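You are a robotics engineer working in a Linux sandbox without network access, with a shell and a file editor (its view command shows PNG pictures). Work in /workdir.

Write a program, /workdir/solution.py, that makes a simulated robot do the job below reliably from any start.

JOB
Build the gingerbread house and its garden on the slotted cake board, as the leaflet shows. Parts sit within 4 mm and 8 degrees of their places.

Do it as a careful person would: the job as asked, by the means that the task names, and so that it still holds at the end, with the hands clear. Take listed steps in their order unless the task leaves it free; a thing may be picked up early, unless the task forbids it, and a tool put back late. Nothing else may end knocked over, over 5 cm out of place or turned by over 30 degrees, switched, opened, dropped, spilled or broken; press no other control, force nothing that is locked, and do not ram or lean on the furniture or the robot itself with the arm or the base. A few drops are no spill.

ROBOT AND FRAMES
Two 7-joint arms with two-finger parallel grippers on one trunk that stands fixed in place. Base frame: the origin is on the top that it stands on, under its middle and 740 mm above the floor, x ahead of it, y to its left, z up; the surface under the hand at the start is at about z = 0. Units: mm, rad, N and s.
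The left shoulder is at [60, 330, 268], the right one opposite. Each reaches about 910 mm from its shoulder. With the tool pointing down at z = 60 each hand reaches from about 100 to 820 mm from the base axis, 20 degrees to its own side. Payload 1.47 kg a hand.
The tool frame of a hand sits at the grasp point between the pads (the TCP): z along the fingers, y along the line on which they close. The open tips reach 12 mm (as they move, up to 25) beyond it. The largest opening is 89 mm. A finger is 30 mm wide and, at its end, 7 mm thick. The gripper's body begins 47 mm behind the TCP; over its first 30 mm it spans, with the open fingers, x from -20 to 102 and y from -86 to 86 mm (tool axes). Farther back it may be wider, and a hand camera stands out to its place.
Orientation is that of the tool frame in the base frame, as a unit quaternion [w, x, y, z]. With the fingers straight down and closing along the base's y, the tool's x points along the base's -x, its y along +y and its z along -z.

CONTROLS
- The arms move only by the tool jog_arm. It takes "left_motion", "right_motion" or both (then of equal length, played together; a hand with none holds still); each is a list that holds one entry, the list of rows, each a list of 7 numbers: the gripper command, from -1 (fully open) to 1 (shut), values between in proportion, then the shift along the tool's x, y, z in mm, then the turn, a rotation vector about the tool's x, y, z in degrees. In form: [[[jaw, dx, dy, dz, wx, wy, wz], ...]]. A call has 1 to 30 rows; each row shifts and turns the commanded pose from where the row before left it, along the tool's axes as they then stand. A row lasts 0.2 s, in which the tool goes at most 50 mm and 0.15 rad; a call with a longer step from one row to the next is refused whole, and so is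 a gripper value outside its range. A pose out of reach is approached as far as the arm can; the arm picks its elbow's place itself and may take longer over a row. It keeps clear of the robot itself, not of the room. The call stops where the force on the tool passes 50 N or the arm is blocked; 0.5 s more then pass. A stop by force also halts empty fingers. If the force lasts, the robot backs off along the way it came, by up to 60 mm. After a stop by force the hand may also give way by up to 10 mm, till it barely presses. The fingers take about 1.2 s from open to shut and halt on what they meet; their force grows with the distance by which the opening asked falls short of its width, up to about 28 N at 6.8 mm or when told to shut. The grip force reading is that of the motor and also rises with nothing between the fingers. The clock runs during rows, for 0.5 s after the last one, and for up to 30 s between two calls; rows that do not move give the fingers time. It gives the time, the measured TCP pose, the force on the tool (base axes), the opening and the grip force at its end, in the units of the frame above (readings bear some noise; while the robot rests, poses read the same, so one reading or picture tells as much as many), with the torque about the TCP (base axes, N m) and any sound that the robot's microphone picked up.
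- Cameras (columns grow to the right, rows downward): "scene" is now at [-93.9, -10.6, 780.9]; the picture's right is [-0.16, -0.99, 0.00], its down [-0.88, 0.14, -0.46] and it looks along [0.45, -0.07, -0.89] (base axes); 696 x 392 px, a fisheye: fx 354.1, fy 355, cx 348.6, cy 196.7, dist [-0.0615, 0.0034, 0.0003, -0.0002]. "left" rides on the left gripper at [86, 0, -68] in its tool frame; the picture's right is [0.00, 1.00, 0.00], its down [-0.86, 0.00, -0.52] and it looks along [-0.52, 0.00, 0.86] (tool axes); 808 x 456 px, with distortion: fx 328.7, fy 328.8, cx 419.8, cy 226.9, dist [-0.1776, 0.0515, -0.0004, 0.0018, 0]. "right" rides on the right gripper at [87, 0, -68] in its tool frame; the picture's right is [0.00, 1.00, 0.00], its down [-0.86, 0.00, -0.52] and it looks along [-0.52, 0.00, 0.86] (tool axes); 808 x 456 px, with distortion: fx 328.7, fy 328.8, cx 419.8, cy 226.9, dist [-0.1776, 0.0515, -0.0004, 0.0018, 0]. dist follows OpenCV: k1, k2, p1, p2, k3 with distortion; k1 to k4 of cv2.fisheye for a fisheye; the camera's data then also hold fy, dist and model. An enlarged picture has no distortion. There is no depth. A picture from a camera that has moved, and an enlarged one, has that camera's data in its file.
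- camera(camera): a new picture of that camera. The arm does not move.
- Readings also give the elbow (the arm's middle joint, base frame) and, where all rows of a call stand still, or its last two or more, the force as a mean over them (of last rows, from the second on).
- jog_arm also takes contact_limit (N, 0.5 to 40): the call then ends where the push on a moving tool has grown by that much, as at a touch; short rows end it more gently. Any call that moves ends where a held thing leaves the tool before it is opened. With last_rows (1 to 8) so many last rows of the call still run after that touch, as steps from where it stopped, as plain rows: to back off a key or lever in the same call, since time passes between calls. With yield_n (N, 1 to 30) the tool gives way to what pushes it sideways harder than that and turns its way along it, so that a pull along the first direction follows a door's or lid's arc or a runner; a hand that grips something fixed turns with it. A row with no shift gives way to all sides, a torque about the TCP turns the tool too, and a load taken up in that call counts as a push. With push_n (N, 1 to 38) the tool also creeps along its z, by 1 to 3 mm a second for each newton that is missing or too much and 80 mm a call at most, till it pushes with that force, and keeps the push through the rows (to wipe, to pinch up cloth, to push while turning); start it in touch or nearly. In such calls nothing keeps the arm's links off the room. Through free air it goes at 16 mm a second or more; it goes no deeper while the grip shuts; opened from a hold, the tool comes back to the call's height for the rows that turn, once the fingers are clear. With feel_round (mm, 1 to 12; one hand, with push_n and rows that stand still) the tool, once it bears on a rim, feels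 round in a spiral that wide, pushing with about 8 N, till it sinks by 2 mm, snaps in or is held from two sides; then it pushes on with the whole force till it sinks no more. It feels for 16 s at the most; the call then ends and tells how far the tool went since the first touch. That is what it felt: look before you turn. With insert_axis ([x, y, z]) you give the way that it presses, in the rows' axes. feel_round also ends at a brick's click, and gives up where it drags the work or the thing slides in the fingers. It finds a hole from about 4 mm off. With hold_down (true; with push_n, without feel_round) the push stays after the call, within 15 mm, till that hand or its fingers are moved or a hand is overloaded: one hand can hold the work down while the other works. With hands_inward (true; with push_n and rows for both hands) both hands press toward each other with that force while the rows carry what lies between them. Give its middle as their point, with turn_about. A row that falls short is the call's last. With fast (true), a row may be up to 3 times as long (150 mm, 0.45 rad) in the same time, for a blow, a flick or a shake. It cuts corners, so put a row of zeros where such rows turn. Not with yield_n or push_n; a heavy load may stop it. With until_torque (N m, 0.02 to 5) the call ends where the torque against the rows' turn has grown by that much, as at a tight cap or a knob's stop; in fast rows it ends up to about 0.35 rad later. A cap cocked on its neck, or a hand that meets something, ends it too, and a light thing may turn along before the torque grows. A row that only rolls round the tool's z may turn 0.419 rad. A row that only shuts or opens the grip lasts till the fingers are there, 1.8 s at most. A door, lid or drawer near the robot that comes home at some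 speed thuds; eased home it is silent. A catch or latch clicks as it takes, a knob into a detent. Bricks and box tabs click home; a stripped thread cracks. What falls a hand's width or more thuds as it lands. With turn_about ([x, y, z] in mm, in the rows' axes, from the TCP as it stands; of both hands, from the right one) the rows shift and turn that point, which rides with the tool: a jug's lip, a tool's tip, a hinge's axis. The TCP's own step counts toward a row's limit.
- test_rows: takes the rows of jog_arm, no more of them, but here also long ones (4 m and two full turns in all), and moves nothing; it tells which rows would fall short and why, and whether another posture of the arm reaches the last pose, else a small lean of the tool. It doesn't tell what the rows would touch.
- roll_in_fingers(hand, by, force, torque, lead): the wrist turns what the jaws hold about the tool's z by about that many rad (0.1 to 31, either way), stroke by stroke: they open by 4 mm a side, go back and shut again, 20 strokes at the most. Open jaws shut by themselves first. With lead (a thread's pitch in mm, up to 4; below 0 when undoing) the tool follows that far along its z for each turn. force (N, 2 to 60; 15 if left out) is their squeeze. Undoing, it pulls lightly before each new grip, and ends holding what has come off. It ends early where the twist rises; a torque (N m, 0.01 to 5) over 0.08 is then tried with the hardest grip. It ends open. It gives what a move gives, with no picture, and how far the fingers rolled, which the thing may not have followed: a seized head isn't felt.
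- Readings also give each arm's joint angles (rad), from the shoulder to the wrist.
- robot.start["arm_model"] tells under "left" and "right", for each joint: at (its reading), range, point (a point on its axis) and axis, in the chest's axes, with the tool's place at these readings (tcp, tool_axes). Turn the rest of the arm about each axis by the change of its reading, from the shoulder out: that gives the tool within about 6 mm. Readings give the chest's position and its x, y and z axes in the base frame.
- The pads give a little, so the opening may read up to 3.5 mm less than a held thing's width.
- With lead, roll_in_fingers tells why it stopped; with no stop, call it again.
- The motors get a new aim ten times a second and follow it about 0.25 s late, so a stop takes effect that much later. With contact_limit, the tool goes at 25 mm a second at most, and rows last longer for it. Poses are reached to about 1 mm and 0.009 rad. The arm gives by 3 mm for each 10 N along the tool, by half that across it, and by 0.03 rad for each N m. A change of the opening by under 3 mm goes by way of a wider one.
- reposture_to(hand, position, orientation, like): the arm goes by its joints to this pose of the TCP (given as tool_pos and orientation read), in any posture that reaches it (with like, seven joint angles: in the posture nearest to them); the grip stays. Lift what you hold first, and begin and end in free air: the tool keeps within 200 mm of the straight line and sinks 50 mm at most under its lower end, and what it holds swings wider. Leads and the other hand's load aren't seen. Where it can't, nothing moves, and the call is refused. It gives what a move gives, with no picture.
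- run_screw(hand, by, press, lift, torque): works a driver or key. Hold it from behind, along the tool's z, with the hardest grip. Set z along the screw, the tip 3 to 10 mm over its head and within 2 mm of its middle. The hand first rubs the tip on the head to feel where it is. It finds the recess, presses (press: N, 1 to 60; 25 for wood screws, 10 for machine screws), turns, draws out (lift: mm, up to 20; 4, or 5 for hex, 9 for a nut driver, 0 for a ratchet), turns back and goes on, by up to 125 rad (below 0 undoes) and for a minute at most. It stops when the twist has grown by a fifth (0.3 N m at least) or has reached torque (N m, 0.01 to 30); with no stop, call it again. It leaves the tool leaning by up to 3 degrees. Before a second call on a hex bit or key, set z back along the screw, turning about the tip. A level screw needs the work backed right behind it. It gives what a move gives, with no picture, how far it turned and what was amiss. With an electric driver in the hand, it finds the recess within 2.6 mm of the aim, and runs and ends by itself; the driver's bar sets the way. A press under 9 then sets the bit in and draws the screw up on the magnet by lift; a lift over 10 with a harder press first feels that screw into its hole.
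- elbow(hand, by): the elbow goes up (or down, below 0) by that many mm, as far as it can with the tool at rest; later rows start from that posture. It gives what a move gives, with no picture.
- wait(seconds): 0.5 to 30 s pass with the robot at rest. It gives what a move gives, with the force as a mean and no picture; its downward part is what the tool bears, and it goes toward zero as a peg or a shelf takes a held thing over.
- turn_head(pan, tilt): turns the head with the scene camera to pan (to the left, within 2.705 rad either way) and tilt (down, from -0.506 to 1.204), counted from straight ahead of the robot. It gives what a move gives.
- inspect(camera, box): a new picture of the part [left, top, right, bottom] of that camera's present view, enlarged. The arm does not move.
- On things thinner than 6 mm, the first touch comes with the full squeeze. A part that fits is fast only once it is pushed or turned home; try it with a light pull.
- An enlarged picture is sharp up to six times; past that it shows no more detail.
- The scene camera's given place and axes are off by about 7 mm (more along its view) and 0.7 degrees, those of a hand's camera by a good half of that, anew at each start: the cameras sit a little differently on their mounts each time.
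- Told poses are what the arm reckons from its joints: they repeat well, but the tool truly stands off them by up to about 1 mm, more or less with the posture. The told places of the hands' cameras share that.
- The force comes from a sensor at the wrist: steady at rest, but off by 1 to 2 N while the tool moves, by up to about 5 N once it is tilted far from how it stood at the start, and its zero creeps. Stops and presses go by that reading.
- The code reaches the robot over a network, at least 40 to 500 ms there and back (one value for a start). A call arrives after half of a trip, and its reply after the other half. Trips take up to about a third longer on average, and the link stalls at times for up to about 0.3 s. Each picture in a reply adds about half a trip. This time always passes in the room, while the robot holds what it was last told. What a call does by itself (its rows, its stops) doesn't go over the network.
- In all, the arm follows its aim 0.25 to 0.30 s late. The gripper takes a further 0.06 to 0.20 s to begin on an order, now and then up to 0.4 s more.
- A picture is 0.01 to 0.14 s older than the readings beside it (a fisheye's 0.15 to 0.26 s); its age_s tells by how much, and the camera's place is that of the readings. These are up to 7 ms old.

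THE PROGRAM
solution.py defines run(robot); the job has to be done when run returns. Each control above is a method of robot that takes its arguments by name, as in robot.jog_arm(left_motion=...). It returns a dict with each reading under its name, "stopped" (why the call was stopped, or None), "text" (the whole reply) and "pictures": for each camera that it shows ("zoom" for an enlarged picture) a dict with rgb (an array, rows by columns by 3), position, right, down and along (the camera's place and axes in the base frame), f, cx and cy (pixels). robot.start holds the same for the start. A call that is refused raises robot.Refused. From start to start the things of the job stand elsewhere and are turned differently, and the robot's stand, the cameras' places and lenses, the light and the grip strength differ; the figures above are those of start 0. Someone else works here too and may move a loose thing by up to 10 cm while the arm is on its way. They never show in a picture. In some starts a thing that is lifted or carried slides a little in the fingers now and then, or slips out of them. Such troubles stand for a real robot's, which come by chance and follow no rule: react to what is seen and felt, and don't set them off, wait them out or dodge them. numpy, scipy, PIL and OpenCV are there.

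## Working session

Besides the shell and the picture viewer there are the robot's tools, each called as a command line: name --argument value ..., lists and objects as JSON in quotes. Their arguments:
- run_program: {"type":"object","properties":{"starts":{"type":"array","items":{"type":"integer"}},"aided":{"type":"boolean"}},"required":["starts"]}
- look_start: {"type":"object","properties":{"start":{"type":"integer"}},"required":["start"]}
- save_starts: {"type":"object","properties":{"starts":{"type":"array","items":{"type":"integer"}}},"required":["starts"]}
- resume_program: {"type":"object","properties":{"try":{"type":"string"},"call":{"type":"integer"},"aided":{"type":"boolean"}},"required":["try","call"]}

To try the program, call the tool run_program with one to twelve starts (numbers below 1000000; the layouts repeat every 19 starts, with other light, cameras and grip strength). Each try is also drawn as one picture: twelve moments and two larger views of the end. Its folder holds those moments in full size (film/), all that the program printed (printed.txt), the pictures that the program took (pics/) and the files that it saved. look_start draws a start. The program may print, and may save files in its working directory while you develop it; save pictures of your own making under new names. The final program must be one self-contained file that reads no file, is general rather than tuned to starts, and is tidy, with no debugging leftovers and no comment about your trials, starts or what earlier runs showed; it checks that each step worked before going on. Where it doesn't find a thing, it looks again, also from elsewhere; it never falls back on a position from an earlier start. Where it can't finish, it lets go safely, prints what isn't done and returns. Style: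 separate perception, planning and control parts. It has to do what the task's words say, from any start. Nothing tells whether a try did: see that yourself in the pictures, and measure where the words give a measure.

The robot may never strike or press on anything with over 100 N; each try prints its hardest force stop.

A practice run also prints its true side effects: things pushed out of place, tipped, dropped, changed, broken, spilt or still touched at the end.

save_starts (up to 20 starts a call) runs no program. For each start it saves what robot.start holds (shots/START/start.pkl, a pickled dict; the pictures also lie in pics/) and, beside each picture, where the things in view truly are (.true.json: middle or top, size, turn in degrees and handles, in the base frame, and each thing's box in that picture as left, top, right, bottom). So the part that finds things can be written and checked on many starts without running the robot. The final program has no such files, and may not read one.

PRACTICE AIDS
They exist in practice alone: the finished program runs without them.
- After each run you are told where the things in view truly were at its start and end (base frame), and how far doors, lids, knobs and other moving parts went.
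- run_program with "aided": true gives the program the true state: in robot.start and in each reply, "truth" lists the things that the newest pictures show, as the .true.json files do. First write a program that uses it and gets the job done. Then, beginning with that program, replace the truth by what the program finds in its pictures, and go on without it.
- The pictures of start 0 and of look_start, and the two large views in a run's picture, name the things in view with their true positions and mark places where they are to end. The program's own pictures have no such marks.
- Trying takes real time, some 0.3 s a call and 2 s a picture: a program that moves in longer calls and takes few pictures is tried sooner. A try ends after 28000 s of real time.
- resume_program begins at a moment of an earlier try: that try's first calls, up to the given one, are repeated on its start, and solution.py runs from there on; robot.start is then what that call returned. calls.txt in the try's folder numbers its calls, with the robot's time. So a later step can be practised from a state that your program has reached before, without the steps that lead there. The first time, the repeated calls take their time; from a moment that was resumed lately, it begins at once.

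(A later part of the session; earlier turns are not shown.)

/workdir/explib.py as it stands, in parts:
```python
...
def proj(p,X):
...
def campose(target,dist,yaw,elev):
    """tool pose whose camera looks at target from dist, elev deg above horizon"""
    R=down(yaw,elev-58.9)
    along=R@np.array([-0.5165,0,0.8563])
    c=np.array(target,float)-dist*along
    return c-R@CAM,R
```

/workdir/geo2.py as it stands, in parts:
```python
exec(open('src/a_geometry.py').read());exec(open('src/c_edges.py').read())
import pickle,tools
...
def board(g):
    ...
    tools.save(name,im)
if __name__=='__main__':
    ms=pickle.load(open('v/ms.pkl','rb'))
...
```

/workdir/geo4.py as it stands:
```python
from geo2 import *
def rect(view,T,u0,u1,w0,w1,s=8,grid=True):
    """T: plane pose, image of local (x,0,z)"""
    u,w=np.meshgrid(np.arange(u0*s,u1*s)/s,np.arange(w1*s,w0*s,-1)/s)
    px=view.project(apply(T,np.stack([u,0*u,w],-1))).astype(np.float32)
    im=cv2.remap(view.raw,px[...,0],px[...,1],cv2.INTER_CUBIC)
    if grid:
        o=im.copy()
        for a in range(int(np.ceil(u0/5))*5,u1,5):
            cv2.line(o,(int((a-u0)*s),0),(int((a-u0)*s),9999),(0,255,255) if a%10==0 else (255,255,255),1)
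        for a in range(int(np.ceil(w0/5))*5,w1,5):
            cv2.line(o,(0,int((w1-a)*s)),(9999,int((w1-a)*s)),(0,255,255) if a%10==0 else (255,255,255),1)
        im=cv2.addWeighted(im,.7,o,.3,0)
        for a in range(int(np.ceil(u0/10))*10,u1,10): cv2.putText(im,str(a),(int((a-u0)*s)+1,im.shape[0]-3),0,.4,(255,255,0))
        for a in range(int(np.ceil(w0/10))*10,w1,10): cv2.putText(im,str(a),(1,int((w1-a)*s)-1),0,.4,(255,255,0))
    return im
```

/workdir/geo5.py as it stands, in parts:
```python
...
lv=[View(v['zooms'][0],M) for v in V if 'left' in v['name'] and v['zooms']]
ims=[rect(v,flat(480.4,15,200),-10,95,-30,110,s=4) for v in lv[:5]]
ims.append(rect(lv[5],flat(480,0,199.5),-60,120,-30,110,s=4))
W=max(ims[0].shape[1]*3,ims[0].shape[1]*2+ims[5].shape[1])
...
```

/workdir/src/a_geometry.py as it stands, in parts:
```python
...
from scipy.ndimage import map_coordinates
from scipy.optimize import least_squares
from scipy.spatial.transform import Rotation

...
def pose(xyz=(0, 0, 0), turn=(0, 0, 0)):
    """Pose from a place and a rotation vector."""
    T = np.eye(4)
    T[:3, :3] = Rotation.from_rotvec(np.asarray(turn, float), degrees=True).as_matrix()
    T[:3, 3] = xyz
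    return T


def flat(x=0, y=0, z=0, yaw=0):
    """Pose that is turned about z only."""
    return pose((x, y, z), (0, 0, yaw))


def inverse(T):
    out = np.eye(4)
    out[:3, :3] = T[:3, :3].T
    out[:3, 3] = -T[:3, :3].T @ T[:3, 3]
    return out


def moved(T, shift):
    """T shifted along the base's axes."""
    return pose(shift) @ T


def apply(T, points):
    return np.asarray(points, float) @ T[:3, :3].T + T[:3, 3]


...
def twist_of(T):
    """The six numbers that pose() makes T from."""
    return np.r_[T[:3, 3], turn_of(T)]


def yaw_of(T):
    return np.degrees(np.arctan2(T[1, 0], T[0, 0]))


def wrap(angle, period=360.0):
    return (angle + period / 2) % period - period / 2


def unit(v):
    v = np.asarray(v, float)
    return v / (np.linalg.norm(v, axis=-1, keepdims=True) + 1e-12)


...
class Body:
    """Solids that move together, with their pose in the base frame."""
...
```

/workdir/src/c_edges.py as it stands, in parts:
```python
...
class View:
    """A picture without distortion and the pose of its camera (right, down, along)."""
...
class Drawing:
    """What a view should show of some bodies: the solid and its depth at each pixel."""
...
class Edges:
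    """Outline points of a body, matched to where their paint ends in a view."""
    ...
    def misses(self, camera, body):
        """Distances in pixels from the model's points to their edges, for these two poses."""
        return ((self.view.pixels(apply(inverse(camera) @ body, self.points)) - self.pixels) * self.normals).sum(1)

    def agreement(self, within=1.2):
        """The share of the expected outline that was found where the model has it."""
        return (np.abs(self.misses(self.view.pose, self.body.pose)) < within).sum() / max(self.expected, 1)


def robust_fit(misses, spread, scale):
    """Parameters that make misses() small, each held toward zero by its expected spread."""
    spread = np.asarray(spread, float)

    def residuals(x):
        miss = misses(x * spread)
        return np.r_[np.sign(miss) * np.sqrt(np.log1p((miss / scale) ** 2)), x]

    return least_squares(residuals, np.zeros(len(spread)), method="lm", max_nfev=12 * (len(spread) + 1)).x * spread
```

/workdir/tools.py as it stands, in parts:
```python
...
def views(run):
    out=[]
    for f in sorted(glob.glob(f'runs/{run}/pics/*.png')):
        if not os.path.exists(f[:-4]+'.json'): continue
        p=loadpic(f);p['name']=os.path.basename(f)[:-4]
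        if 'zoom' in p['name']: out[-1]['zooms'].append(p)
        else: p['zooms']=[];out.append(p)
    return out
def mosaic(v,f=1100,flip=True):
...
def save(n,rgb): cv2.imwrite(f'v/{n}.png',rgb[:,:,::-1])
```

View /workdir/v/ov.png

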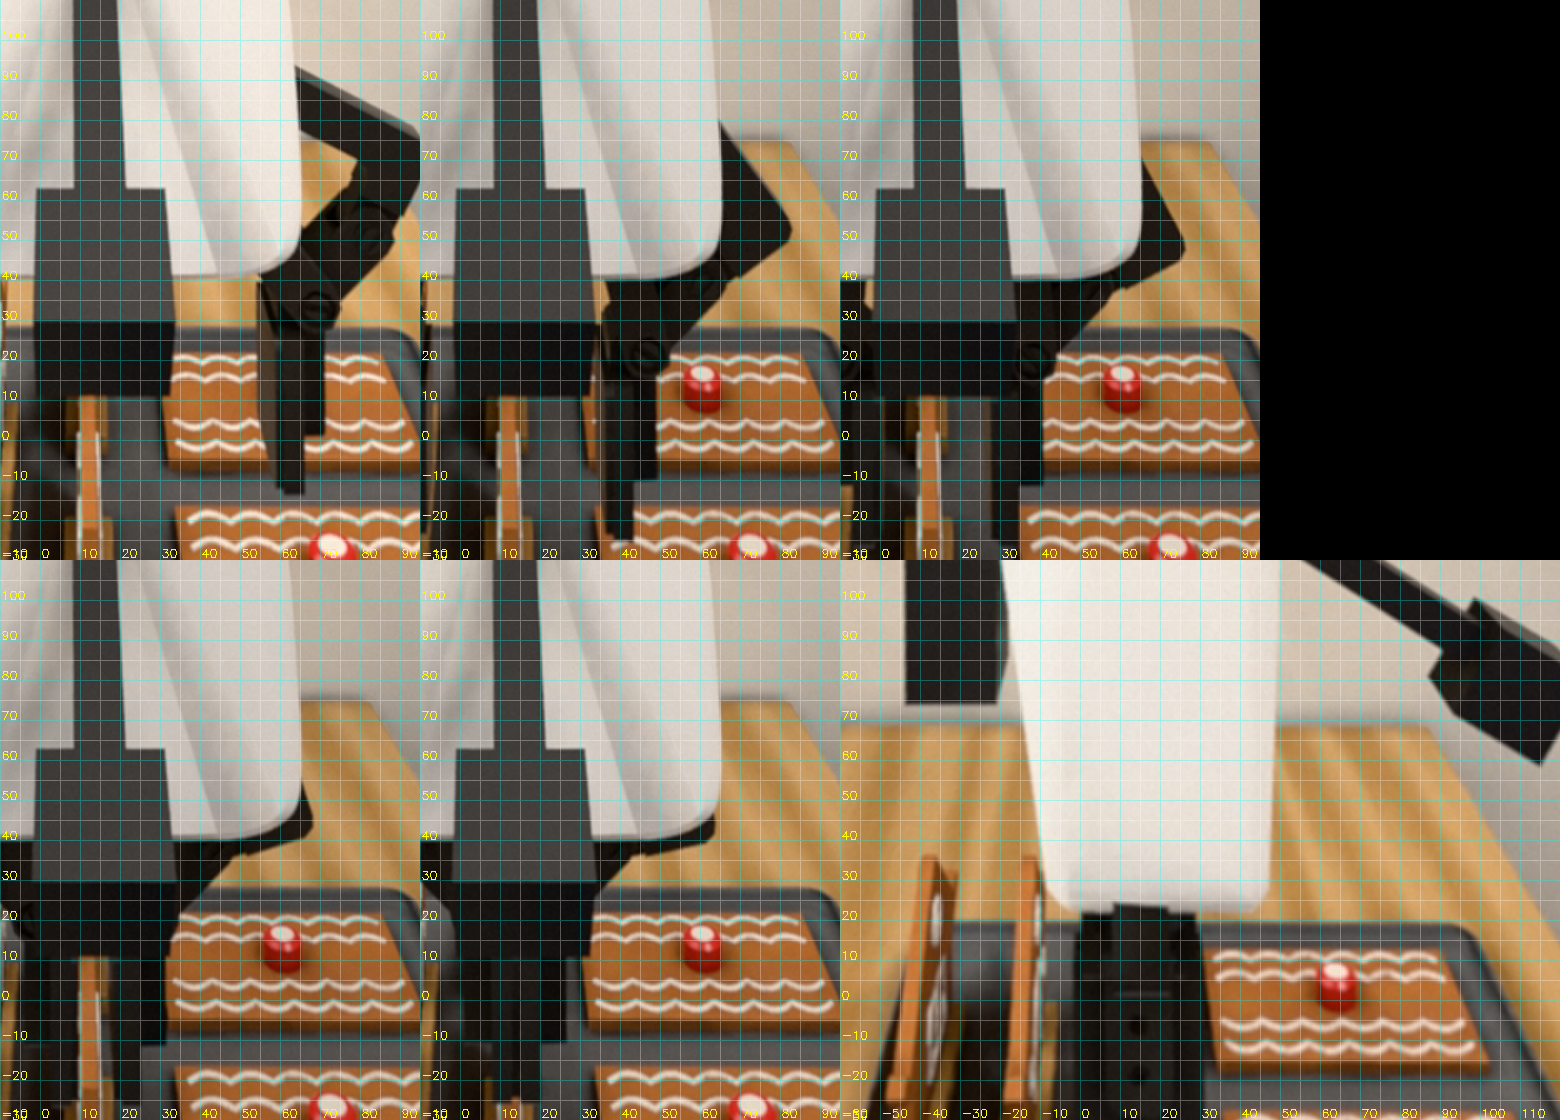

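```bash
cd /workdir; cat > geo6.py <<'EOF'
from geo4 import *
import tools
M,BP=pickle.load(open('v/cal1.pkl','rb'));g=pickle.load(open('v/g.pkl','rb'))
FL=flat(yaw=180);M=FL@M@FL
V=[v for v in tools.views('007_start0')]
rv=[v for v in V if 'right' in v['name'] and v['zooms']]
_,MR=pickle.load(open('v/cal2.pkl','rb'))
B=Body(board(g),BP)
def free(v):
    for reach in [20,10,5,3,3]:
        e=Edges(Drawing(v,[B]),B,('white',),reach)
        x=robust_fit(lambda x:e.misses(v.pose@pose(x[:3],x[3:]),B.pose),[10,10,10,2,2,2],reach/3)
        v.pose=v.pose@pose(x[:3],x[3:])
    return e
for v0 in rv:
  for p in (v0,v0['zooms'][0]):
    v=View(p,MR);e=free(v)
    print(v0['name'],twist_of(inverse(v.told)@v.pose),round(e.agreement(.7),2),np.std(e.misses(v.pose,B.pose)).round(2), 'world',twist_of(v.pose@inverse(v.told))[3:])
for v0 in [v for v in tools.views('006_start0') if v['zooms']][:4]:
  for p in (v0,tools.mosaic(v0,flip=False)):
    v=View(p,M);e=free(v)
    print(v0['name'],twist_of(inverse(v.told)@v.pose),round(e.agreement(.7),2),np.std(e.misses(v.pose,B.pose)).round(2))
EOF
python3 geo6.py
```

```text
003_right [ 1.06  2.74 -3.54  0.1  -0.24 -0.03] 0.88 0.48 world [ 0.1   0.22 -0.1 ]
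003_right [ 0.7   2.57 -4.07  0.03 -0.17  0.  ] 0.95 0.32 world [ 0.03  0.15 -0.09]
007_right [ 0.15  2.25 -4.16  0.2  -0.11  0.04] 0.87 0.48 world [ 0.06 -0.2  -0.1 ]
007_right [ 0.05  1.81 -4.43  0.06 -0.15  0.02] 0.91 0.54 world [ 0.11 -0.06 -0.1 ]
011_right [ 0.49  4.04 -3.22  0.21 -0.21 -0.01] 0.88 0.5 world [ 0.21 -0.21  0.01]
011_right [-0.    3.59 -3.8   0.11 -0.2  -0.02] 0.93 0.4 world [ 0.2  -0.11  0.02]
014_right [-0.59  2.17 -4.14  0.   -0.16 -0.08] 0.81 0.64 world [-0.   -0.18 -0.01]
014_right [-0.68  2.35 -4.28 -0.03 -0.19 -0.03] 0.92 0.53 world [ 0.03 -0.17 -0.07]
005_left [-3.44 -1.8   1.36 -0.37 -0.56  0.47] 0.91 0.43
005_left [-3.8  -3.13  0.49 -0.54 -0.55  0.49] 0.95 0.28
013_left [-4.11 -2.41  1.47 -0.48 -0.48  0.46] 0.9 0.41
013_left [-4.37 -2.56  0.79 -0.51 -0.48  0.48] 0.89 0.32
023_left [-3.66 -2.51  0.78 -0.49 -0.51  0.38] 0.79 0.55
023_left [-4.15 -2.86  0.58 -0.6  -0.49  0.45] 0.96 0.31
032_left [-3.99 -2.57  1.25 -0.44 -0.49  0.46] 0.9 0.42
032_left [-4.24 -3.02  0.78 -0.56 -0.48  0.49] 0.96 0.32
```

```bash
cd /workdir; python3 - <<'EOF'
s=open('src/c_edges.py').read()
i=s.index('def robust_fit')
s=s[:i]+'''def robust_fit(misses, spread, scale, prior=None, rounds=6):
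    """Parameters that make misses() small; prior(), in expected spreads, defaults to their size."""
    spread = np.asarray(spread, float)
    x = np.zeros(len(spread))

    def stacked(z):
        return np.r_[z if prior is None else prior(z * spread), misses(z * spread) / scale]

    held = len(spread) if prior is None else len(prior(x))
    for k in range(rounds):
        now = stacked(x)
        if k % 3 == 0:
            slopes = np.array([stacked(x + step) - now for step in 1e-3 * np.eye(len(x))]).T / 1e-3
        weights = np.r_[np.ones(held), 1 / (1 + (now[held:] / max(1, 3 - k)) ** 2)]
        weighted = slopes * weights[:, None]
        x = x - np.linalg.solve(weighted.T @ slopes + 1e-6 * np.eye(len(x)), weighted.T @ now)
    return x * spread
'''
open('src/c_edges.py','w').write(s)
s=open('src/a_geometry.py').read()
open('src/a_geometry.py','w').write(s.replace("from scipy.optimize import least_squares\n",""))
s=open('geo5.py').read()
s=s.replace("V=[v for v in tools.views('007_start0')]","FL=flat(yaw=180);M=FL@M@FL\nV=[v for v in tools.views('007_start0')]")
s=s.replace("-10,95,-30,110","-15,90,-30,90").replace("-60,120,-30,110","-60,120,-30,90")
open('geo5.py','w').write(s)
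EOF
python3 geo3.py | tail -6; python3 geo5.py | tail -1
```

```text
4 [4.17 2.9  0.67 0.56 0.49 0.47] [496.16  48.22   0.     0.     0.     3.53] [0.98, 0.92, 0.94, 0.98]
[[-0.06  0.16 -0.1  -0.03 -0.01  0.02]
 [ 0.07 -0.1   0.08  0.01  0.01 -0.01]
 [-0.02 -0.1  -0.11  0.03 -0.   -0.02]
 [ 0.01  0.04  0.13 -0.01  0.    0.01]]
{'top': 12.0, 'rim': 20.6, 'ring': 16.92, 'wall': 4.14, 'ch': 1.22, 'hx': -50.03, 'hy': -0.01, 'hl': 108.91, 'hw': 119.13, 'fl': 85.55, 'fw': 95.59, 'ftop': 23.0, 'fch': 1.53, 'sw': 15.75, 'tRx': -15.01, 'tRy': -108.2, 'tLx': 20.11, 'tLy': 108.15, 'tl': 38.94, 'hex': 43.13, 'hey': -70.14, 'hel': 30.91, 'dox': 26.07, 'doy': 25.04, 'doa': 24.98, 'dol': 36.0, 'fx': 96.17, 'fy': 94.16, 'fel': 78.99, 'r1': 63.14, 'r2': 98.19, 'ry': 26.05, 'ro': 12.67, 'ri': 9.59, 'bl': 229.22, 'bw': 279.14, 'hrim': 22.2}
3 [-1.28 -0.91 -4.23 -0.75  0.16 -0.67] [495.45  48.27   0.     0.     0.     4.3 ] [(883, 884, 0.87), (921, 925, 0.9), (1035, 1038, 0.58), (891, 895, 0.83)]
```

View /workdir/v/ov.png

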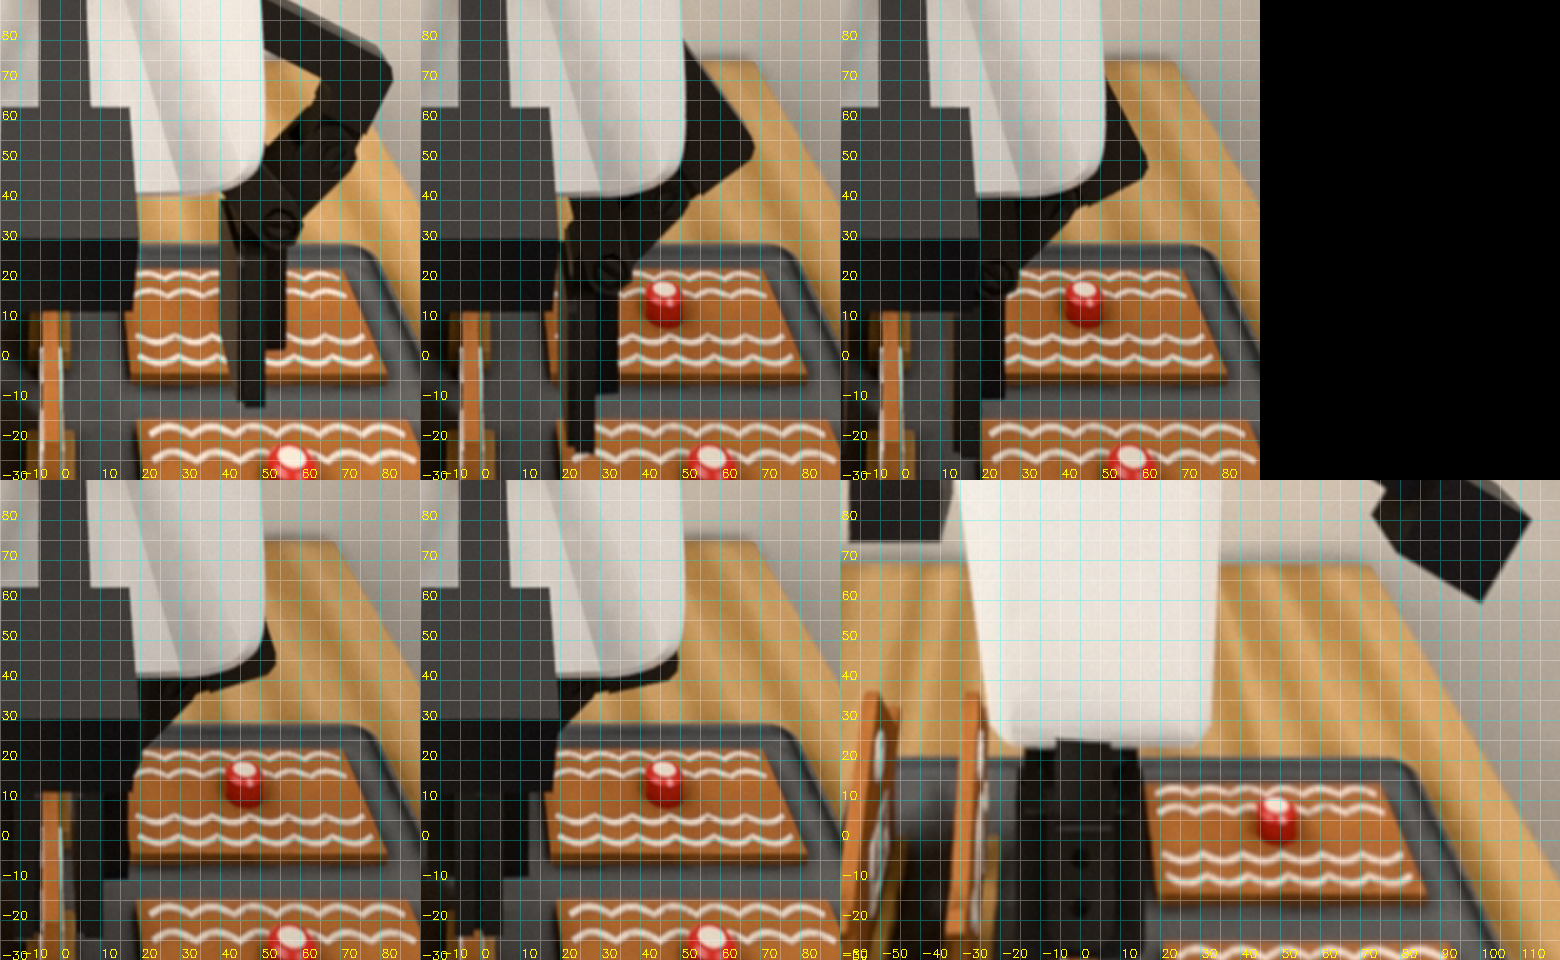

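```bash
cd /workdir; cat > geo7.py <<'EOF'
from geo4 import *
import tools
M,_=pickle.load(open('v/cal2.pkl','rb'));MR=pose([.3,2.5,-4.15],[.05,-.18,-.02])
pickle.dump((M,MR),open('v/cal3.pkl','wb'))
V=[v for v in tools.views('006_start0') if v['zooms']]
vl=View(tools.mosaic(V[4],flip=False),M);vr=View(tools.mosaic(V[7],flip=False),MR);vl0=View(V[4],M);vr0=View(V[7],MR)
a=[rect(vl,flat(390+3.5,305,4,90),-32,32,-5,85,6),rect(vl,flat(435+3.5,305,4,90),-32,32,-5,85,6),rect(vl,flat(480+3.5,301,4,90),-38,38,-5,85,6),rect(vl,flat(525+3.5,305,4,90),-18,18,-5,85,6),rect(vl,flat(525+3.5,405,4,90),-23,23,-5,85,6)]
b=[rect(vr,flat(435+3.5,-235,4,90),-82,82,-5,110,6),rect(vr,flat(480+3.5,-179,4,90),-48,48,-5,110,6)]
a=np.hstack(a);b=np.hstack(b);W=max(a.shape[1],b.shape[1]);pad=lambda a:np.pad(a,((0,0),(0,W-a.shape[1]),(0,0)))
tools.save('ov',np.vstack([pad(a),pad(b)]))
EOF
python3 geo7.py
```

```text
(no output)
```

View /workdir/v/ov.png

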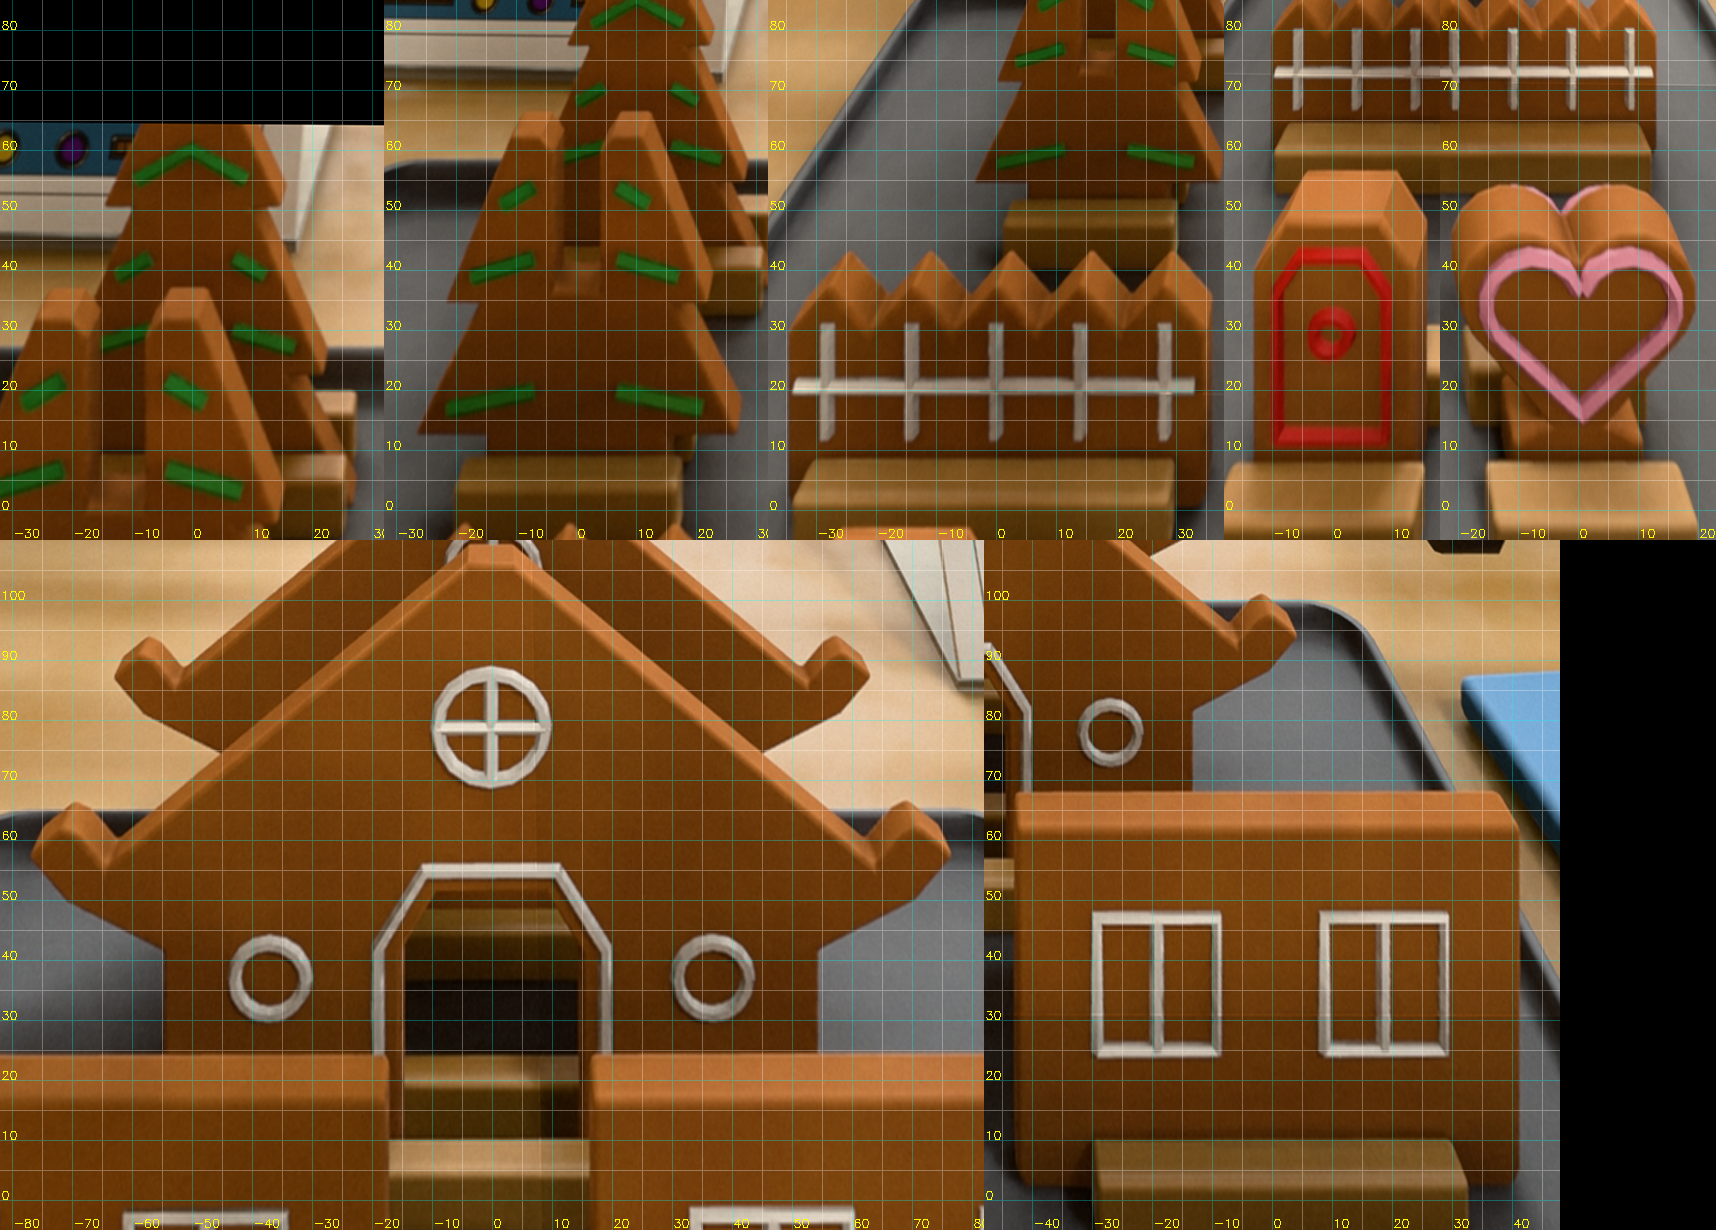

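```bash
cd /workdir; cat > src/e_control.py <<'EOF'


# ============================================================================
# Control: the two arms
# ============================================================================

FULL_OPENING = 88.9
POINTING_DOWN = pose(turn=(0, 180, 0))


def tool_pose(xyz, yaw, pitch=0.0):
    """Tool pose with the fingers down; at yaw 180 the hand's camera is on the side away from the robot."""
    return flat(*xyz, yaw) @ POINTING_DOWN @ pose(turn=(0, pitch, 0))


class Arm:
    """One arm. It keeps the pose that it was last told (aim) and the newest readings."""

    def __init__(self, robot, side, readings):
        self.robot, self.side, self.readings = robot, side, readings
        self.sign = 1 if side == "left" else -1
        self.aim, self.jaw = self.tool, -1.0

    def reading(self, name):
        return self.readings[f"{self.side}_{name}"]

    @property
    def tool(self):
        w, x, y, z = self.reading("orientation")
        return pose(self.reading("tool_pos"), Rotation.from_quat([x, y, z, w]).as_rotvec(degrees=True))

    @property
    def opening(self):
        return self.reading("width")

    @property
    def force(self):
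        return np.array(self.reading("contact_force"), float)

    def lean_and_yaw(self, T):
        """A tool pose's lean (rotation vector) and its yaw within the wrist's range."""
        axis = np.cross([0, 0, -1], T[:3, 2])
        lean = unit(axis) * np.degrees(np.arctan2(np.linalg.norm(axis), -T[2, 2]))
        middle = 155 * self.sign
        return lean, middle + wrap(yaw_of(pose(turn=-lean) @ T @ POINTING_DOWN) - middle)

    def rows(self, goals, step=45.0, swing=8.0):
        """Rows that lead from the aim through the goals in straight lines."""
        rows, here = [], self.aim
        for goal in goals:
            a, b = (np.hstack([T[:3, 3], *self.lean_and_yaw(T)]) for T in (here, goal))
            way = b - a
            count = int(np.ceil(max(np.linalg.norm(way[:3]) / step, np.linalg.norm(way[3:]) / swing, 1)))
            for k in range(1, count + 1):
                at = a + way * k / count
                there = pose(at[:3], at[3:6]) @ flat(yaw=at[6]) @ POINTING_DOWN
                rows.append([self.jaw] + twist_of(inverse(here) @ there).tolist())
                here = there
        return rows

    def play(self, rows, **options):
        """Sends rows; gives the reason if they were stopped."""
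        for first in range(0, len(rows), 30):
            reply = self.robot.jog_arm(**{f"{self.side}_motion": [rows[first:first + 30]]}, **options)
            self.readings.update(reply)
            if reply["stopped"]:
                self.aim = self.tool
                return reply["stopped"]
        return None

    def move(self, *goals, step=45.0, swing=8.0, **options):
        rows = self.rows(goals, step, swing)
        self.aim = goals[-1]
        return self.play(rows, **options)

    def open_to(self, width):
        self.jaw = float(np.clip(1 - 2 * width / FULL_OPENING, -1, 1))
        return self.play([[self.jaw] + [0.0] * 6])
EOF
cat > exp2.py <<'EOF'
def log(a,tag):
    print(tag,'t',a.readings['time'],'err',np.round(twist_of(a.tool@inverse(a.aim))[3:],2),np.round(a.tool[:3,3]-a.aim[:3,3],1),'z',round(a.tool[2,3],1),'F',a.force,'w',a.opening,a.reading('grip_force'),a.readings['stopped'])
def zoom_at(robot,side,pic,pts,pad=6):
    uv=proj(pic,pts);lo=uv.min(0)-pad;hi=uv.max(0)+pad
    robot.inspect(camera=side,box=[int(max(lo[0],0)),int(max(lo[1],0)),int(min(hi[0],807)),int(min(hi[1],455))])
def boxpts(c,s): return [[c[0]+a*s[0]/2,c[1]+b*s[1]/2,c[2]+d*s[2]/2] for a in(-1,1) for b in(-1,1) for d in (-1,1)]
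def cam(t,d,y,e):
    p,R=campose(t,d,y,e);T=np.eye(4);T[:3,:3]=R;T[:3,3]=p;return T
def run(robot):
    rd=dict(robot.start);L=Arm(robot,'left',rd);R=Arm(robot,'right',rd)
    BP=flat(496.1,48.2,0,3.5)
    def job(a,o,name,xy,h,w,yaw,slot,syaw,obs,grip=26,seat=12):
        zt=4+h-grip+24
        a.jaw=0.4
        a.move(tool_pose([*xy,220],yaw),tool_pose([*xy,zt+60],yaw));log(a,name+' above')
        robot.camera(camera=a.side)
        a.move(tool_pose([*xy,zt],yaw),step=20);log(a,'down')
        a.open_to(0);log(a,'grip')
        a.move(tool_pose([*xy,zt+15],yaw),step=8);log(a,'lift')
        S=[500,0,zt+130]
        a.move(tool_pose([*xy,zt+130],yaw),tool_pose(S,180*a.sign));log(a,'show')
        print('SHOW',name,a.tool.tolist(),zt-4)
        p=robot.camera(camera=o.side)['pictures'][o.side]
        zoom_at(robot,o.side,p,boxpts([500,0,134+h/2],[w+10,10,h+10]))
        robot.camera(camera=a.side)
        c=apply(BP,[*slot,0]);zs=zt-4+seat
        a.move(tool_pose([c[0],c[1],zt+130],syaw+3.5),tool_pose([c[0],c[1],zs+(70 if 'wall' in name or 'top' in name else 18)],syaw+3.5));log(a,'hover')
        for i in range(2):
            g=a.aim.copy();e=g[:3,3]-a.tool[:3,3];a.move(moved(g,e));a.aim=g;log(a,'corr')
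        print(a.move(tool_pose([c[0],c[1],zs-4],syaw+3.5),step=4,contact_limit=4));log(a,f'seat {zs}')
        print(a.readings['text'][-300:] if 'window' in name else '')
        a.open_to(22);log(a,'open')
        a.move(moved(a.aim,[0,0,40]),moved(a.aim,[0,0,140]),step=25)
    L.move(tool_pose([500,300,300],90),cam([500,0,180],300,270,25))
    job(R,L,'window',(390,-235),105,155,-90,(-96.5,0),-90,0,grip=32)
    job(R,L,'doorg',(435,-235),105,155,-90,(-3.5,0),-90,0,grip=32)
    job(R,L,'wall',(480,-179),60,85,-90,(-50,51.5),-180,0)
    job(R,L,'wall',(480,-291),60,85,-90,(-50,-51.5),-180,0)
    L.move(tool_pose([500,350,300],180))
    R.move(tool_pose([500,-300,300],-200),cam([500,0,160],300,-270,25))
    job(L,R,'heart',(525,405),45,40,90,(43,-70),90,0,grip=20)
    job(L,R,'door',(525,305),48,27,90,(26,25),205,0,grip=15)
    job(L,R,'foot',(435,305),62,54,90,(20,108),270,0)
    job(L,R,'top',(390,305),78,54,90,(20,108),180,0,seat=25)
    job(L,R,'fence',(480,301),37,70,90,(96,94),90,0,grip=18)
EOF
cat explib.py src/a_geometry.py src/e_control.py exp2.py > solution.py
```

```text
(no output)
```

run_program --starts '[0]'

```text
start 0: the program ran to its end; ended at 222 s after 139 calls; force stops 0; side effects: house door broken; picture: runs/008_start0/film.png
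truly, at the start (base frame, mm): slotted cake board middle [496.0, 48.0, 12.0], turned 93.0 degrees; gingerbread door gable middle [435.0, -235.0, 56.0], turned 90.0 degrees; gingerbread window gable middle [390.0, -235.0, 56.0], turned 90.0 degrees; gingerbread side wall middle [480.0, -291.0, 34.0], turned 90.0 degrees; gingerbread roof panel middle [581.0, -291.0, 15.0], turned 90.0 degrees; gingerbread tree foot middle [435.0, 305.0, 35.0], turned 90.0 degrees; gingerbread tree top middle [390.0, 305.0, 43.0], turned 90.0 degrees; gingerbread fence middle [480.0, 301.0, 23.0], turned 90.0 degrees; gingerbread side wall middle [480.0, -179.0, 34.0], turned 90.0 degrees; gingerbread roof panel middle [581.0, -179.0, 15.0], turned 90.0 degrees; gingerbread tree foot middle [435.0, 405.0, 35.0], turned 90.0 degrees; gingerbread tree top middle [390.0, 405.0, 43.0], turned 90.0 degrees; gingerbread fence middle [480.0, 409.0, 23.0], turned 90.0 degrees; gingerbread door middle [525.0, 305.0, 28.0], turned 90.0 degrees; gingerbread heart middle [525.0, 405.0, 27.0], turned 90.0 degrees; peppermint stick middle [573.0, 355.0, 17.0], turned 0.0 degrees
truly, at the end (base frame, mm): slotted cake board middle [496.0, 48.0, 12.0], turned 93.0 degrees; gingerbread door gable middle [492.0, 48.0, 64.0], turned 93.0 degrees; gingerbread window gable middle [399.0, 43.0, 64.0], turned 93.0 degrees; gingerbread side wall middle [449.0, -6.0, 42.0], turned 3.0 degrees; gingerbread roof panel middle [581.0, -291.0, 15.0], turned 90.0 degrees; gingerbread tree foot middle [510.0, 157.0, 43.0], turned -87.0 degrees; gingerbread tree top middle [511.0, 156.0, 63.0], turned -177.0 degrees; gingerbread fence middle [586.0, 147.0, 31.0], turned 94.0 degrees; gingerbread side wall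 middle [443.0, 96.0, 42.0], turned 4.0 degrees; gingerbread roof panel middle [581.0, -179.0, 15.0], turned 90.0 degrees; gingerbread tree foot middle [435.0, 405.0, 35.0], turned 90.0 degrees; gingerbread tree top middle [390.0, 405.0, 43.0], turned 90.0 degrees; gingerbread fence middle [480.0, 409.0, 23.0], turned 90.0 degrees; gingerbread door middle [9550.0, -13300.0, -60716.0], turned 90.0 degrees; gingerbread heart middle [544.0, -19.0, 35.0], turned 94.0 degrees; peppermint stick middle [573.0, 355.0, 17.0], turned 0.0 degrees
999844002029835e-05, 499.5], [-0.005999922001013988, -0.9999740003379958, -0.003999948000676611, 0.3], [1.1999844002029835e-05, 0.003999948000676611, -0.9999920001039988, 210.6], [0.0, 0.0, 0.0, 1.0]] 76
hover t 190.1 err [-0.12  0.11 -0.18] [-0.3  1.1  0.1] z 171.1 F [-0.1 -0.2  0. ] w 5.9 27.0 None
corr t 190.9 err [-0.12  0.11 -0.18] [-0.1 -0.3  0.6] z 171.6 F [0.1 0.2 0.1] w 5.9 27.1 None
corr t 191.8 err [-0.12  0.11 -0.18] [ 0.1 -0.1 -0.8] z 170.2 F [ 0.   0.  -0.2] w 5.9 26.3 None
stopped in row 19 (left hand): the force on the tool changed by as much as was asked; the commanded pose now lies on the row's line, as far along as the tool got
seat 101 t 196.4 err [0. 0. 0.] [0. 0. 0.] z 99.6 F [-0.1  0.   0.8] w 5.9 26.7 stopped in row 19 (left hand): the force on the tool changed by as much as was asked; the commanded pose now lies on the row's line, as far along as the tool got

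open t 197.7 err [0. 0. 0.] [0. 0. 0.] z 99.6 F [-0.1  0.  -0.1] w 22.0 0.1 None
fence above t 203.4 err [ 0.16  0.   -0.16] [-0.2  0.4 -0.2] z 106.8 F [ 0.4 -0.2  0.1] w 26.9 0.0 None
down t 204.9 err [0.08 0.08 0.  ] [-0.6  0.9  0. ] z 47.0 F [-0.2  0.1  0.2] w 26.9 0.0 None
grip t 206.4 err [ 0.16 -0.    0.  ] [-0.6  0.6  0.1] z 47.1 F [-0.3 -0.1  0.3] w 5.9 27.2 None
lift t 207.5 err [ 0.16  0.   -0.16] [-0.6  0.1  0.8] z 62.8 F [ 0.  -0.1  0.5] w 5.9 27.1 None
show t 211.1 err [-0.   -0.11  0.  ] [-1.5 -0.2 -0.3] z 176.7 F [ 0.1  0.1 -0.1] w 5.9 26.8 None
SHOW fence [[0.9999980000020001, -1.224646186824413e-19, 0.001999998000002, 498.5], [1.224646186824413e-19, -1.0000000000000002, -1.224646186824413e-16, -0.2], [0.001999998000002, 1.224646186824413e-16, -0.9999980000020001, 176.7], [0.0, 0.0, 0.0, 1.0]] 43
hover t 215.4 err [ 0.17 -0.32  0.23] [-0.7  0.6 -0.4] z 72.6 F [ 0.  -0.1  0.4] w 5.9 26.9 None
corr t 216.3 err [ 0.25 -0.24  0.23] [0.3 0.1 0.8] z 73.8 F [0.  0.1 0.2] w 5.9 27.3 None
corr t 217.2 err [ 0.25 -0.24  0.23] [-0.2 -1.  -0.6] z 72.4 F [-0.1 -0.1  0. ] w 5.9 27.6 None
stopped in row 6 (left hand): the force on the tool changed by as much as was asked; the commanded pose now lies on the row's line, as far along as the tool got
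seat 55 t 219.2 err [0. 0. 0.] [0. 0. 0.] z 55.2 F [-0.2  0.8  1. ] w 5.9 26.8 stopped in row 6 (left hand): the force on the tool changed by as much as was asked; the commanded pose now lies on the row's line, as far along as the tool got

open t 220.4 err [0.08 0.08 0.  ] [-0.3 -1.1 -0.2] z 55.0 F [-0.3 -0.1  0.1] w 22.0 0.1 None
```

```bash
cd /workdir; grep -v SHOW runs/008_start0/printed.txt | sed 's/stopped in row \([0-9]*\).*/STOP\1/; s/  */ /g' | grep -v '^$' | grep -v '^STOP' | awk 'NR<=12 || /seat|grip/ || (NR>=52 && NR<=66)' | cut -c1-170
```

```text
window above t 11.8 err [ 0.16 -0. -0.08] [ 0.1 -0.1 0.1] z 161.1 F [-0.1 -0.1 -0.1] w 26.9 0.0 None
down t 13.4 err [ 0.24 -0.08 -0. ] [-0.5 0. -0.2] z 100.8 F [-0.1 0. 0. ] w 26.9 0.0 None
grip t 14.9 err [-0.32 -0. -0.16] [-0.5 -0.5 -0.5] z 100.5 F [ 0.1 -0.2 0.1] w 5.6 26.8 None
lift t 15.9 err [-0.32 -0. -0.16] [ 0.3 -0.1 0.4] z 116.4 F [ 0. -0.3 -0.4] w 5.6 27.3 None
show t 19.6 err [ 0.11 0.11 -0. ] [ 0.4 -0.1 0. ] z 231.0 F [ 0. 0. -0.5] w 5.6 27.4 None
hover t 24.1 err [-0.16 -0. -0.01] [-0.7 -0. 0.5] z 127.5 F [ 0.1 0. -0.4] w 5.6 26.9 None
corr t 25.0 err [-0.08 0.08 -0.1 ] [ 0.4 -0.2 -1. ] z 126.0 F [ 0. -0.2 -0.6] w 5.6 26.4 None
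corr t 25.9 err [-0.08 0.08 -0.01] [ 0.3 -0.1 0. ] z 127.0 F [ 0.2 -0.1 -0.6] w 5.6 26.9 None
seat 109 t 27.9 err [0. 0. 0.] [0. 0. 0.] z 108.7 F [ 0.2 -0.1 0.3] w 5.6 27.1 STOP6
 -2.967]
chest position: [0.1, 0.2, 267.9]
chest axes: [[1.0, 0.0, 0.0], [0.0, 1.0, 0.0], [0.0, 0.0, 1.0]]
grip t 36.7 err [ 0.32 0. -0.16] [ 0. 0. -0.8] z 100.2 F [-0.1 -0.3 0.1] w 5.9 28.1 None
seat 109 t 49.9 err [0. 0. 0.] [0. 0. 0.] z 108.6 F [ 0.2 -0.4 0.4] w 5.9 27.2 STOP6
grip t 58.4 err [-0. -0. 0.4] [0.7 0.3 0. ] z 62.0 F [ 0. -0.2 0.1] w 5.9 27.0 None
seat 70 t 72.2 err [0. 0. 0.] [0. 0. 0.] z 69.7 F [ 0.1 -0.1 0.4] w 5.9 27.2 STOP19
grip t 81.8 err [-0.24 -0.08 0.08] [ 0.4 -0.2 -0.7] z 61.3 F [-0.1 -0.1 0.1] w 5.9 26.8 None
seat 70 t 95.1 err [0. 0. 0.] [0. 0. 0.] z 69.5 F [-0.3 0.2 0.5] w 5.9 27.2 STOP19
grip t 113.0 err [-0.08 0.24 -0.16] [-0.3 -0.2 -0.2] z 52.8 F [-0.2 -0.1 0.5] w 5.9 27.0 None
corr t 125.2 err [ 0. -0.16 0.23] [0.6 0.3 0.6] z 79.6 F [-0.2 -0.3 0.4] w 5.9 27.8 None
seat 61 t 127.3 err [0. 0. 0.] [0. 0. 0.] z 60.9 F [ 0.1 -0.1 0.5] w 5.9 27.3 STOP6
open t 128.5 err [0. 0. 0.] [ 0. 0. -0.1] z 60.8 F [0.2 0.1 0.3] w 22.0 0.0 None
door above t 133.3 err [ 0.16 0.32 -0.16] [0.6 1.3 0.1] z 121.1 F [-0.4 -0.2 0.5] w 26.9 0.1 None
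down t 134.7 err [ 0.16 0.32 -0.16] [ 0.3 0.5 -0.9] z 60.1 F [0.1 0.1 0.4] w 26.9 0.0 None
grip t 136.2 err [ 0.16 0.32 -0.16] [ 0.2 0.8 -0.1] z 60.9 F [0.1 0.1 0.4] w 8.8 28.0 None
lift t 137.3 err [ 0.16 0.32 -0.16] [0.9 0.7 0.4] z 76.4 F [-0.1 0.1 -0.2] w 8.8 28.2 None
show t 140.9 err [-0.11 0.34 -0.11] [0.6 0.7 0.7] z 191.7 F [ 0.1 -0.2 0.3] w 8.8 27.8 None
hover t 143.7 err [ 0.22 0.06 -0.26] [ 0.4 1. -0.3] z 86.7 F [-0.2 0.1 0.1] w 8.8 27.7 None
corr t 144.6 err [ 0.19 0.17 -0.26] [-0.6 -0.3 0.4] z 87.4 F [-0.1 -0.1 0. ] w 8.8 28.1 None
corr t 145.5 err [ 0.17 0.28 -0.26] [ 0.3 -0.2 -0.8] z 86.2 F [-0.1 -0.1 0. ] w 8.8 28.0 None
None
seat 69 t 147.3 err [ 0.17 0.28 -0.26] [ 0.2 -0.3 -1.3] z 63.7 F [-0.2 0.1 0.3] w 8.8 27.7 None
open t 148.6 err [-0.31 0.28 -0.26] [ 0.3 -0.3 -1. ] z 64.0 F [0.2 0. 0.2] w 22.4 0.1 None
foot above t 154.9 err [ 0.16 0.16 -0.16] [ 0.5 0.4 -0.5] z 123.5 F [-0.2 -0.2 0.6] w 26.2 0.1 None
grip t 157.8 err [ 0.24 0.08 -0.16] [ 0.3 0.4 -0.9] z 63.1 F [-0.1 0.2 0.5] w 5.9 26.8 None
seat 72 t 170.9 err [0. 0. 0.] [0. 0. 0.] z 70.9 F [-0.2 0.2 1. ] w 5.6 27.9 STOP6
grip t 182.8 err [-0.16 -0. -0.16] [0.5 0.9 0. ] z 80.0 F [-0.3 -0.2 0.4] w 5.9 26.9 None
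seat 101 t 196.4 err [0. 0. 0.] [0. 0. 0.] z 99.6 F [-0.1 0. 0.8] w 5.9 26.7 STOP19
grip t 206.4 err [ 0.16 -0. 0. ] [-0.6 0.6 0.1] z 47.1 F [-0.3 -0.1 0.3] w 5.9 27.2 None
seat 55 t 219.2 err [0. 0. 0.] [0. 0. 0.] z 55.2 F [-0.2 0.8 1. ] w 5.9 26.8 STOP6
```

View /workdir/runs/008_start0/film.png

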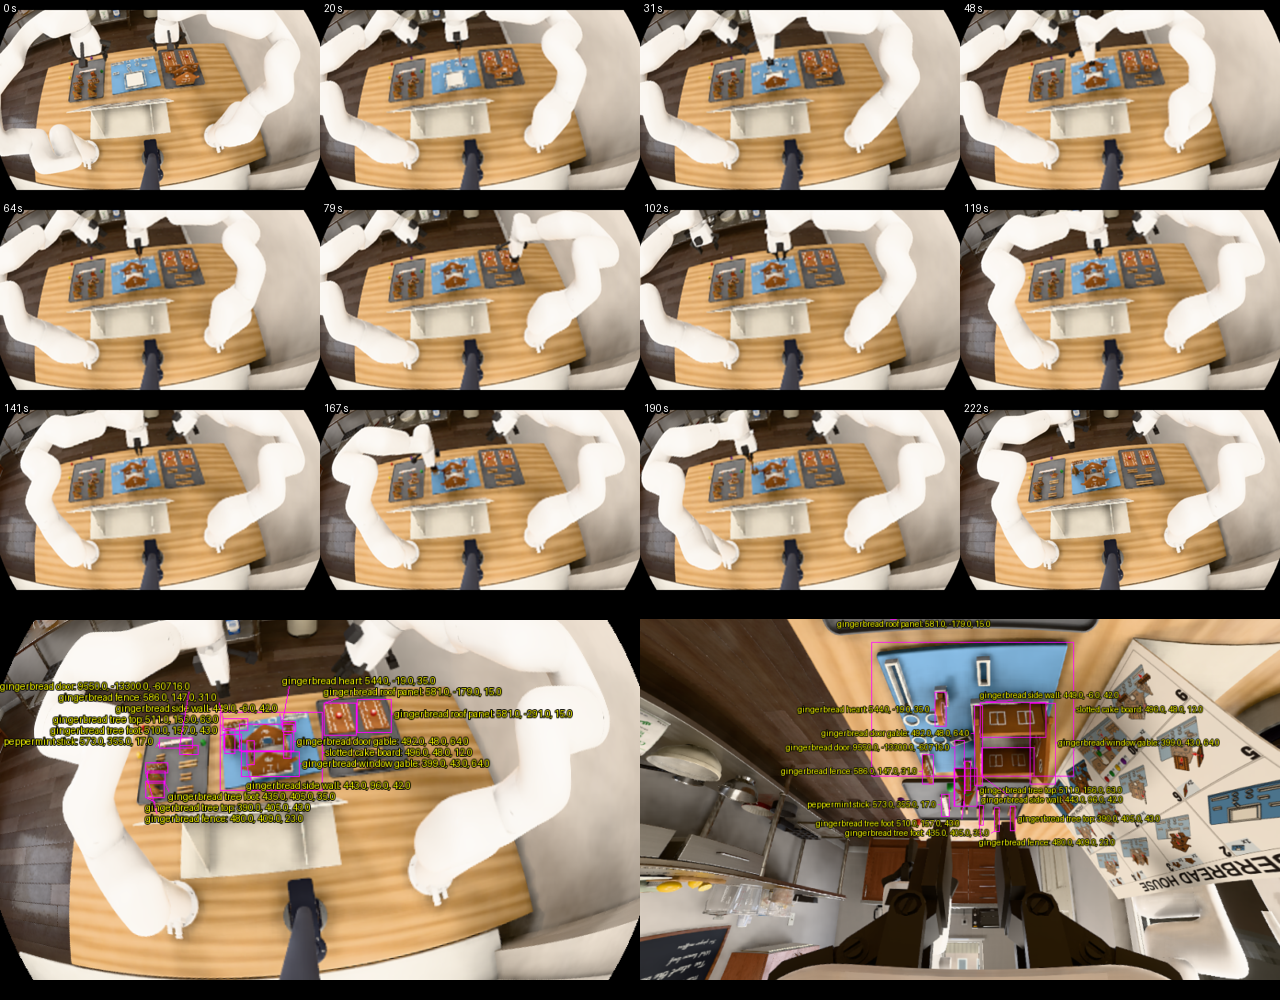

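```bash
cd /workdir; cat > geo8.py <<'EOF'
from geo4 import *
import tools
M,MR=pickle.load(open('v/cal3.pkl','rb'))
V=[v for v in tools.views('008_start0') if v['zooms']]
shows=[l for l in open('runs/008_start0/printed.txt') if l.startswith('SHOW')]
items=[]
for v,l in zip(V,shows):
    name=l.split()[1];T=np.array(eval(l[l.index('[['):l.rindex(']]')+2]));d=float(l.split()[-1])
    view=View(v['zooms'][0],M if 'left' in v['name'] else MR)
    P=T@pose([0,0,d],[180,0,0])
    s=np.sign(view.pose[1,3])
    items.append((name,view,P,s))
if __name__=='__main__':
    dims=dict(window=(80,110),doorg=(80,110),wall=(46,65),heart=(23,85),door=(18,85),foot=(30,85),top=(30,85),fence=(38,85))
    ims=[rect(v,P@flat(0,3.5*s),-dims[n][0],dims[n][0],-5,dims[n][1],6) for n,v,P,s in items]
    a=np.hstack(ims[4:]);b=np.hstack([ims[1],np.pad(ims[2],((45*6,0),(0,0),(0,0)))]);W=max(a.shape[1],b.shape[1]);pad=lambda a:np.pad(a,((0,0),(0,W-a.shape[1]),(0,0)))
    tools.save('ov',np.vstack([pad(a),pad(b)]))
EOF
python3 geo8.py
```

```text
(no output)
```

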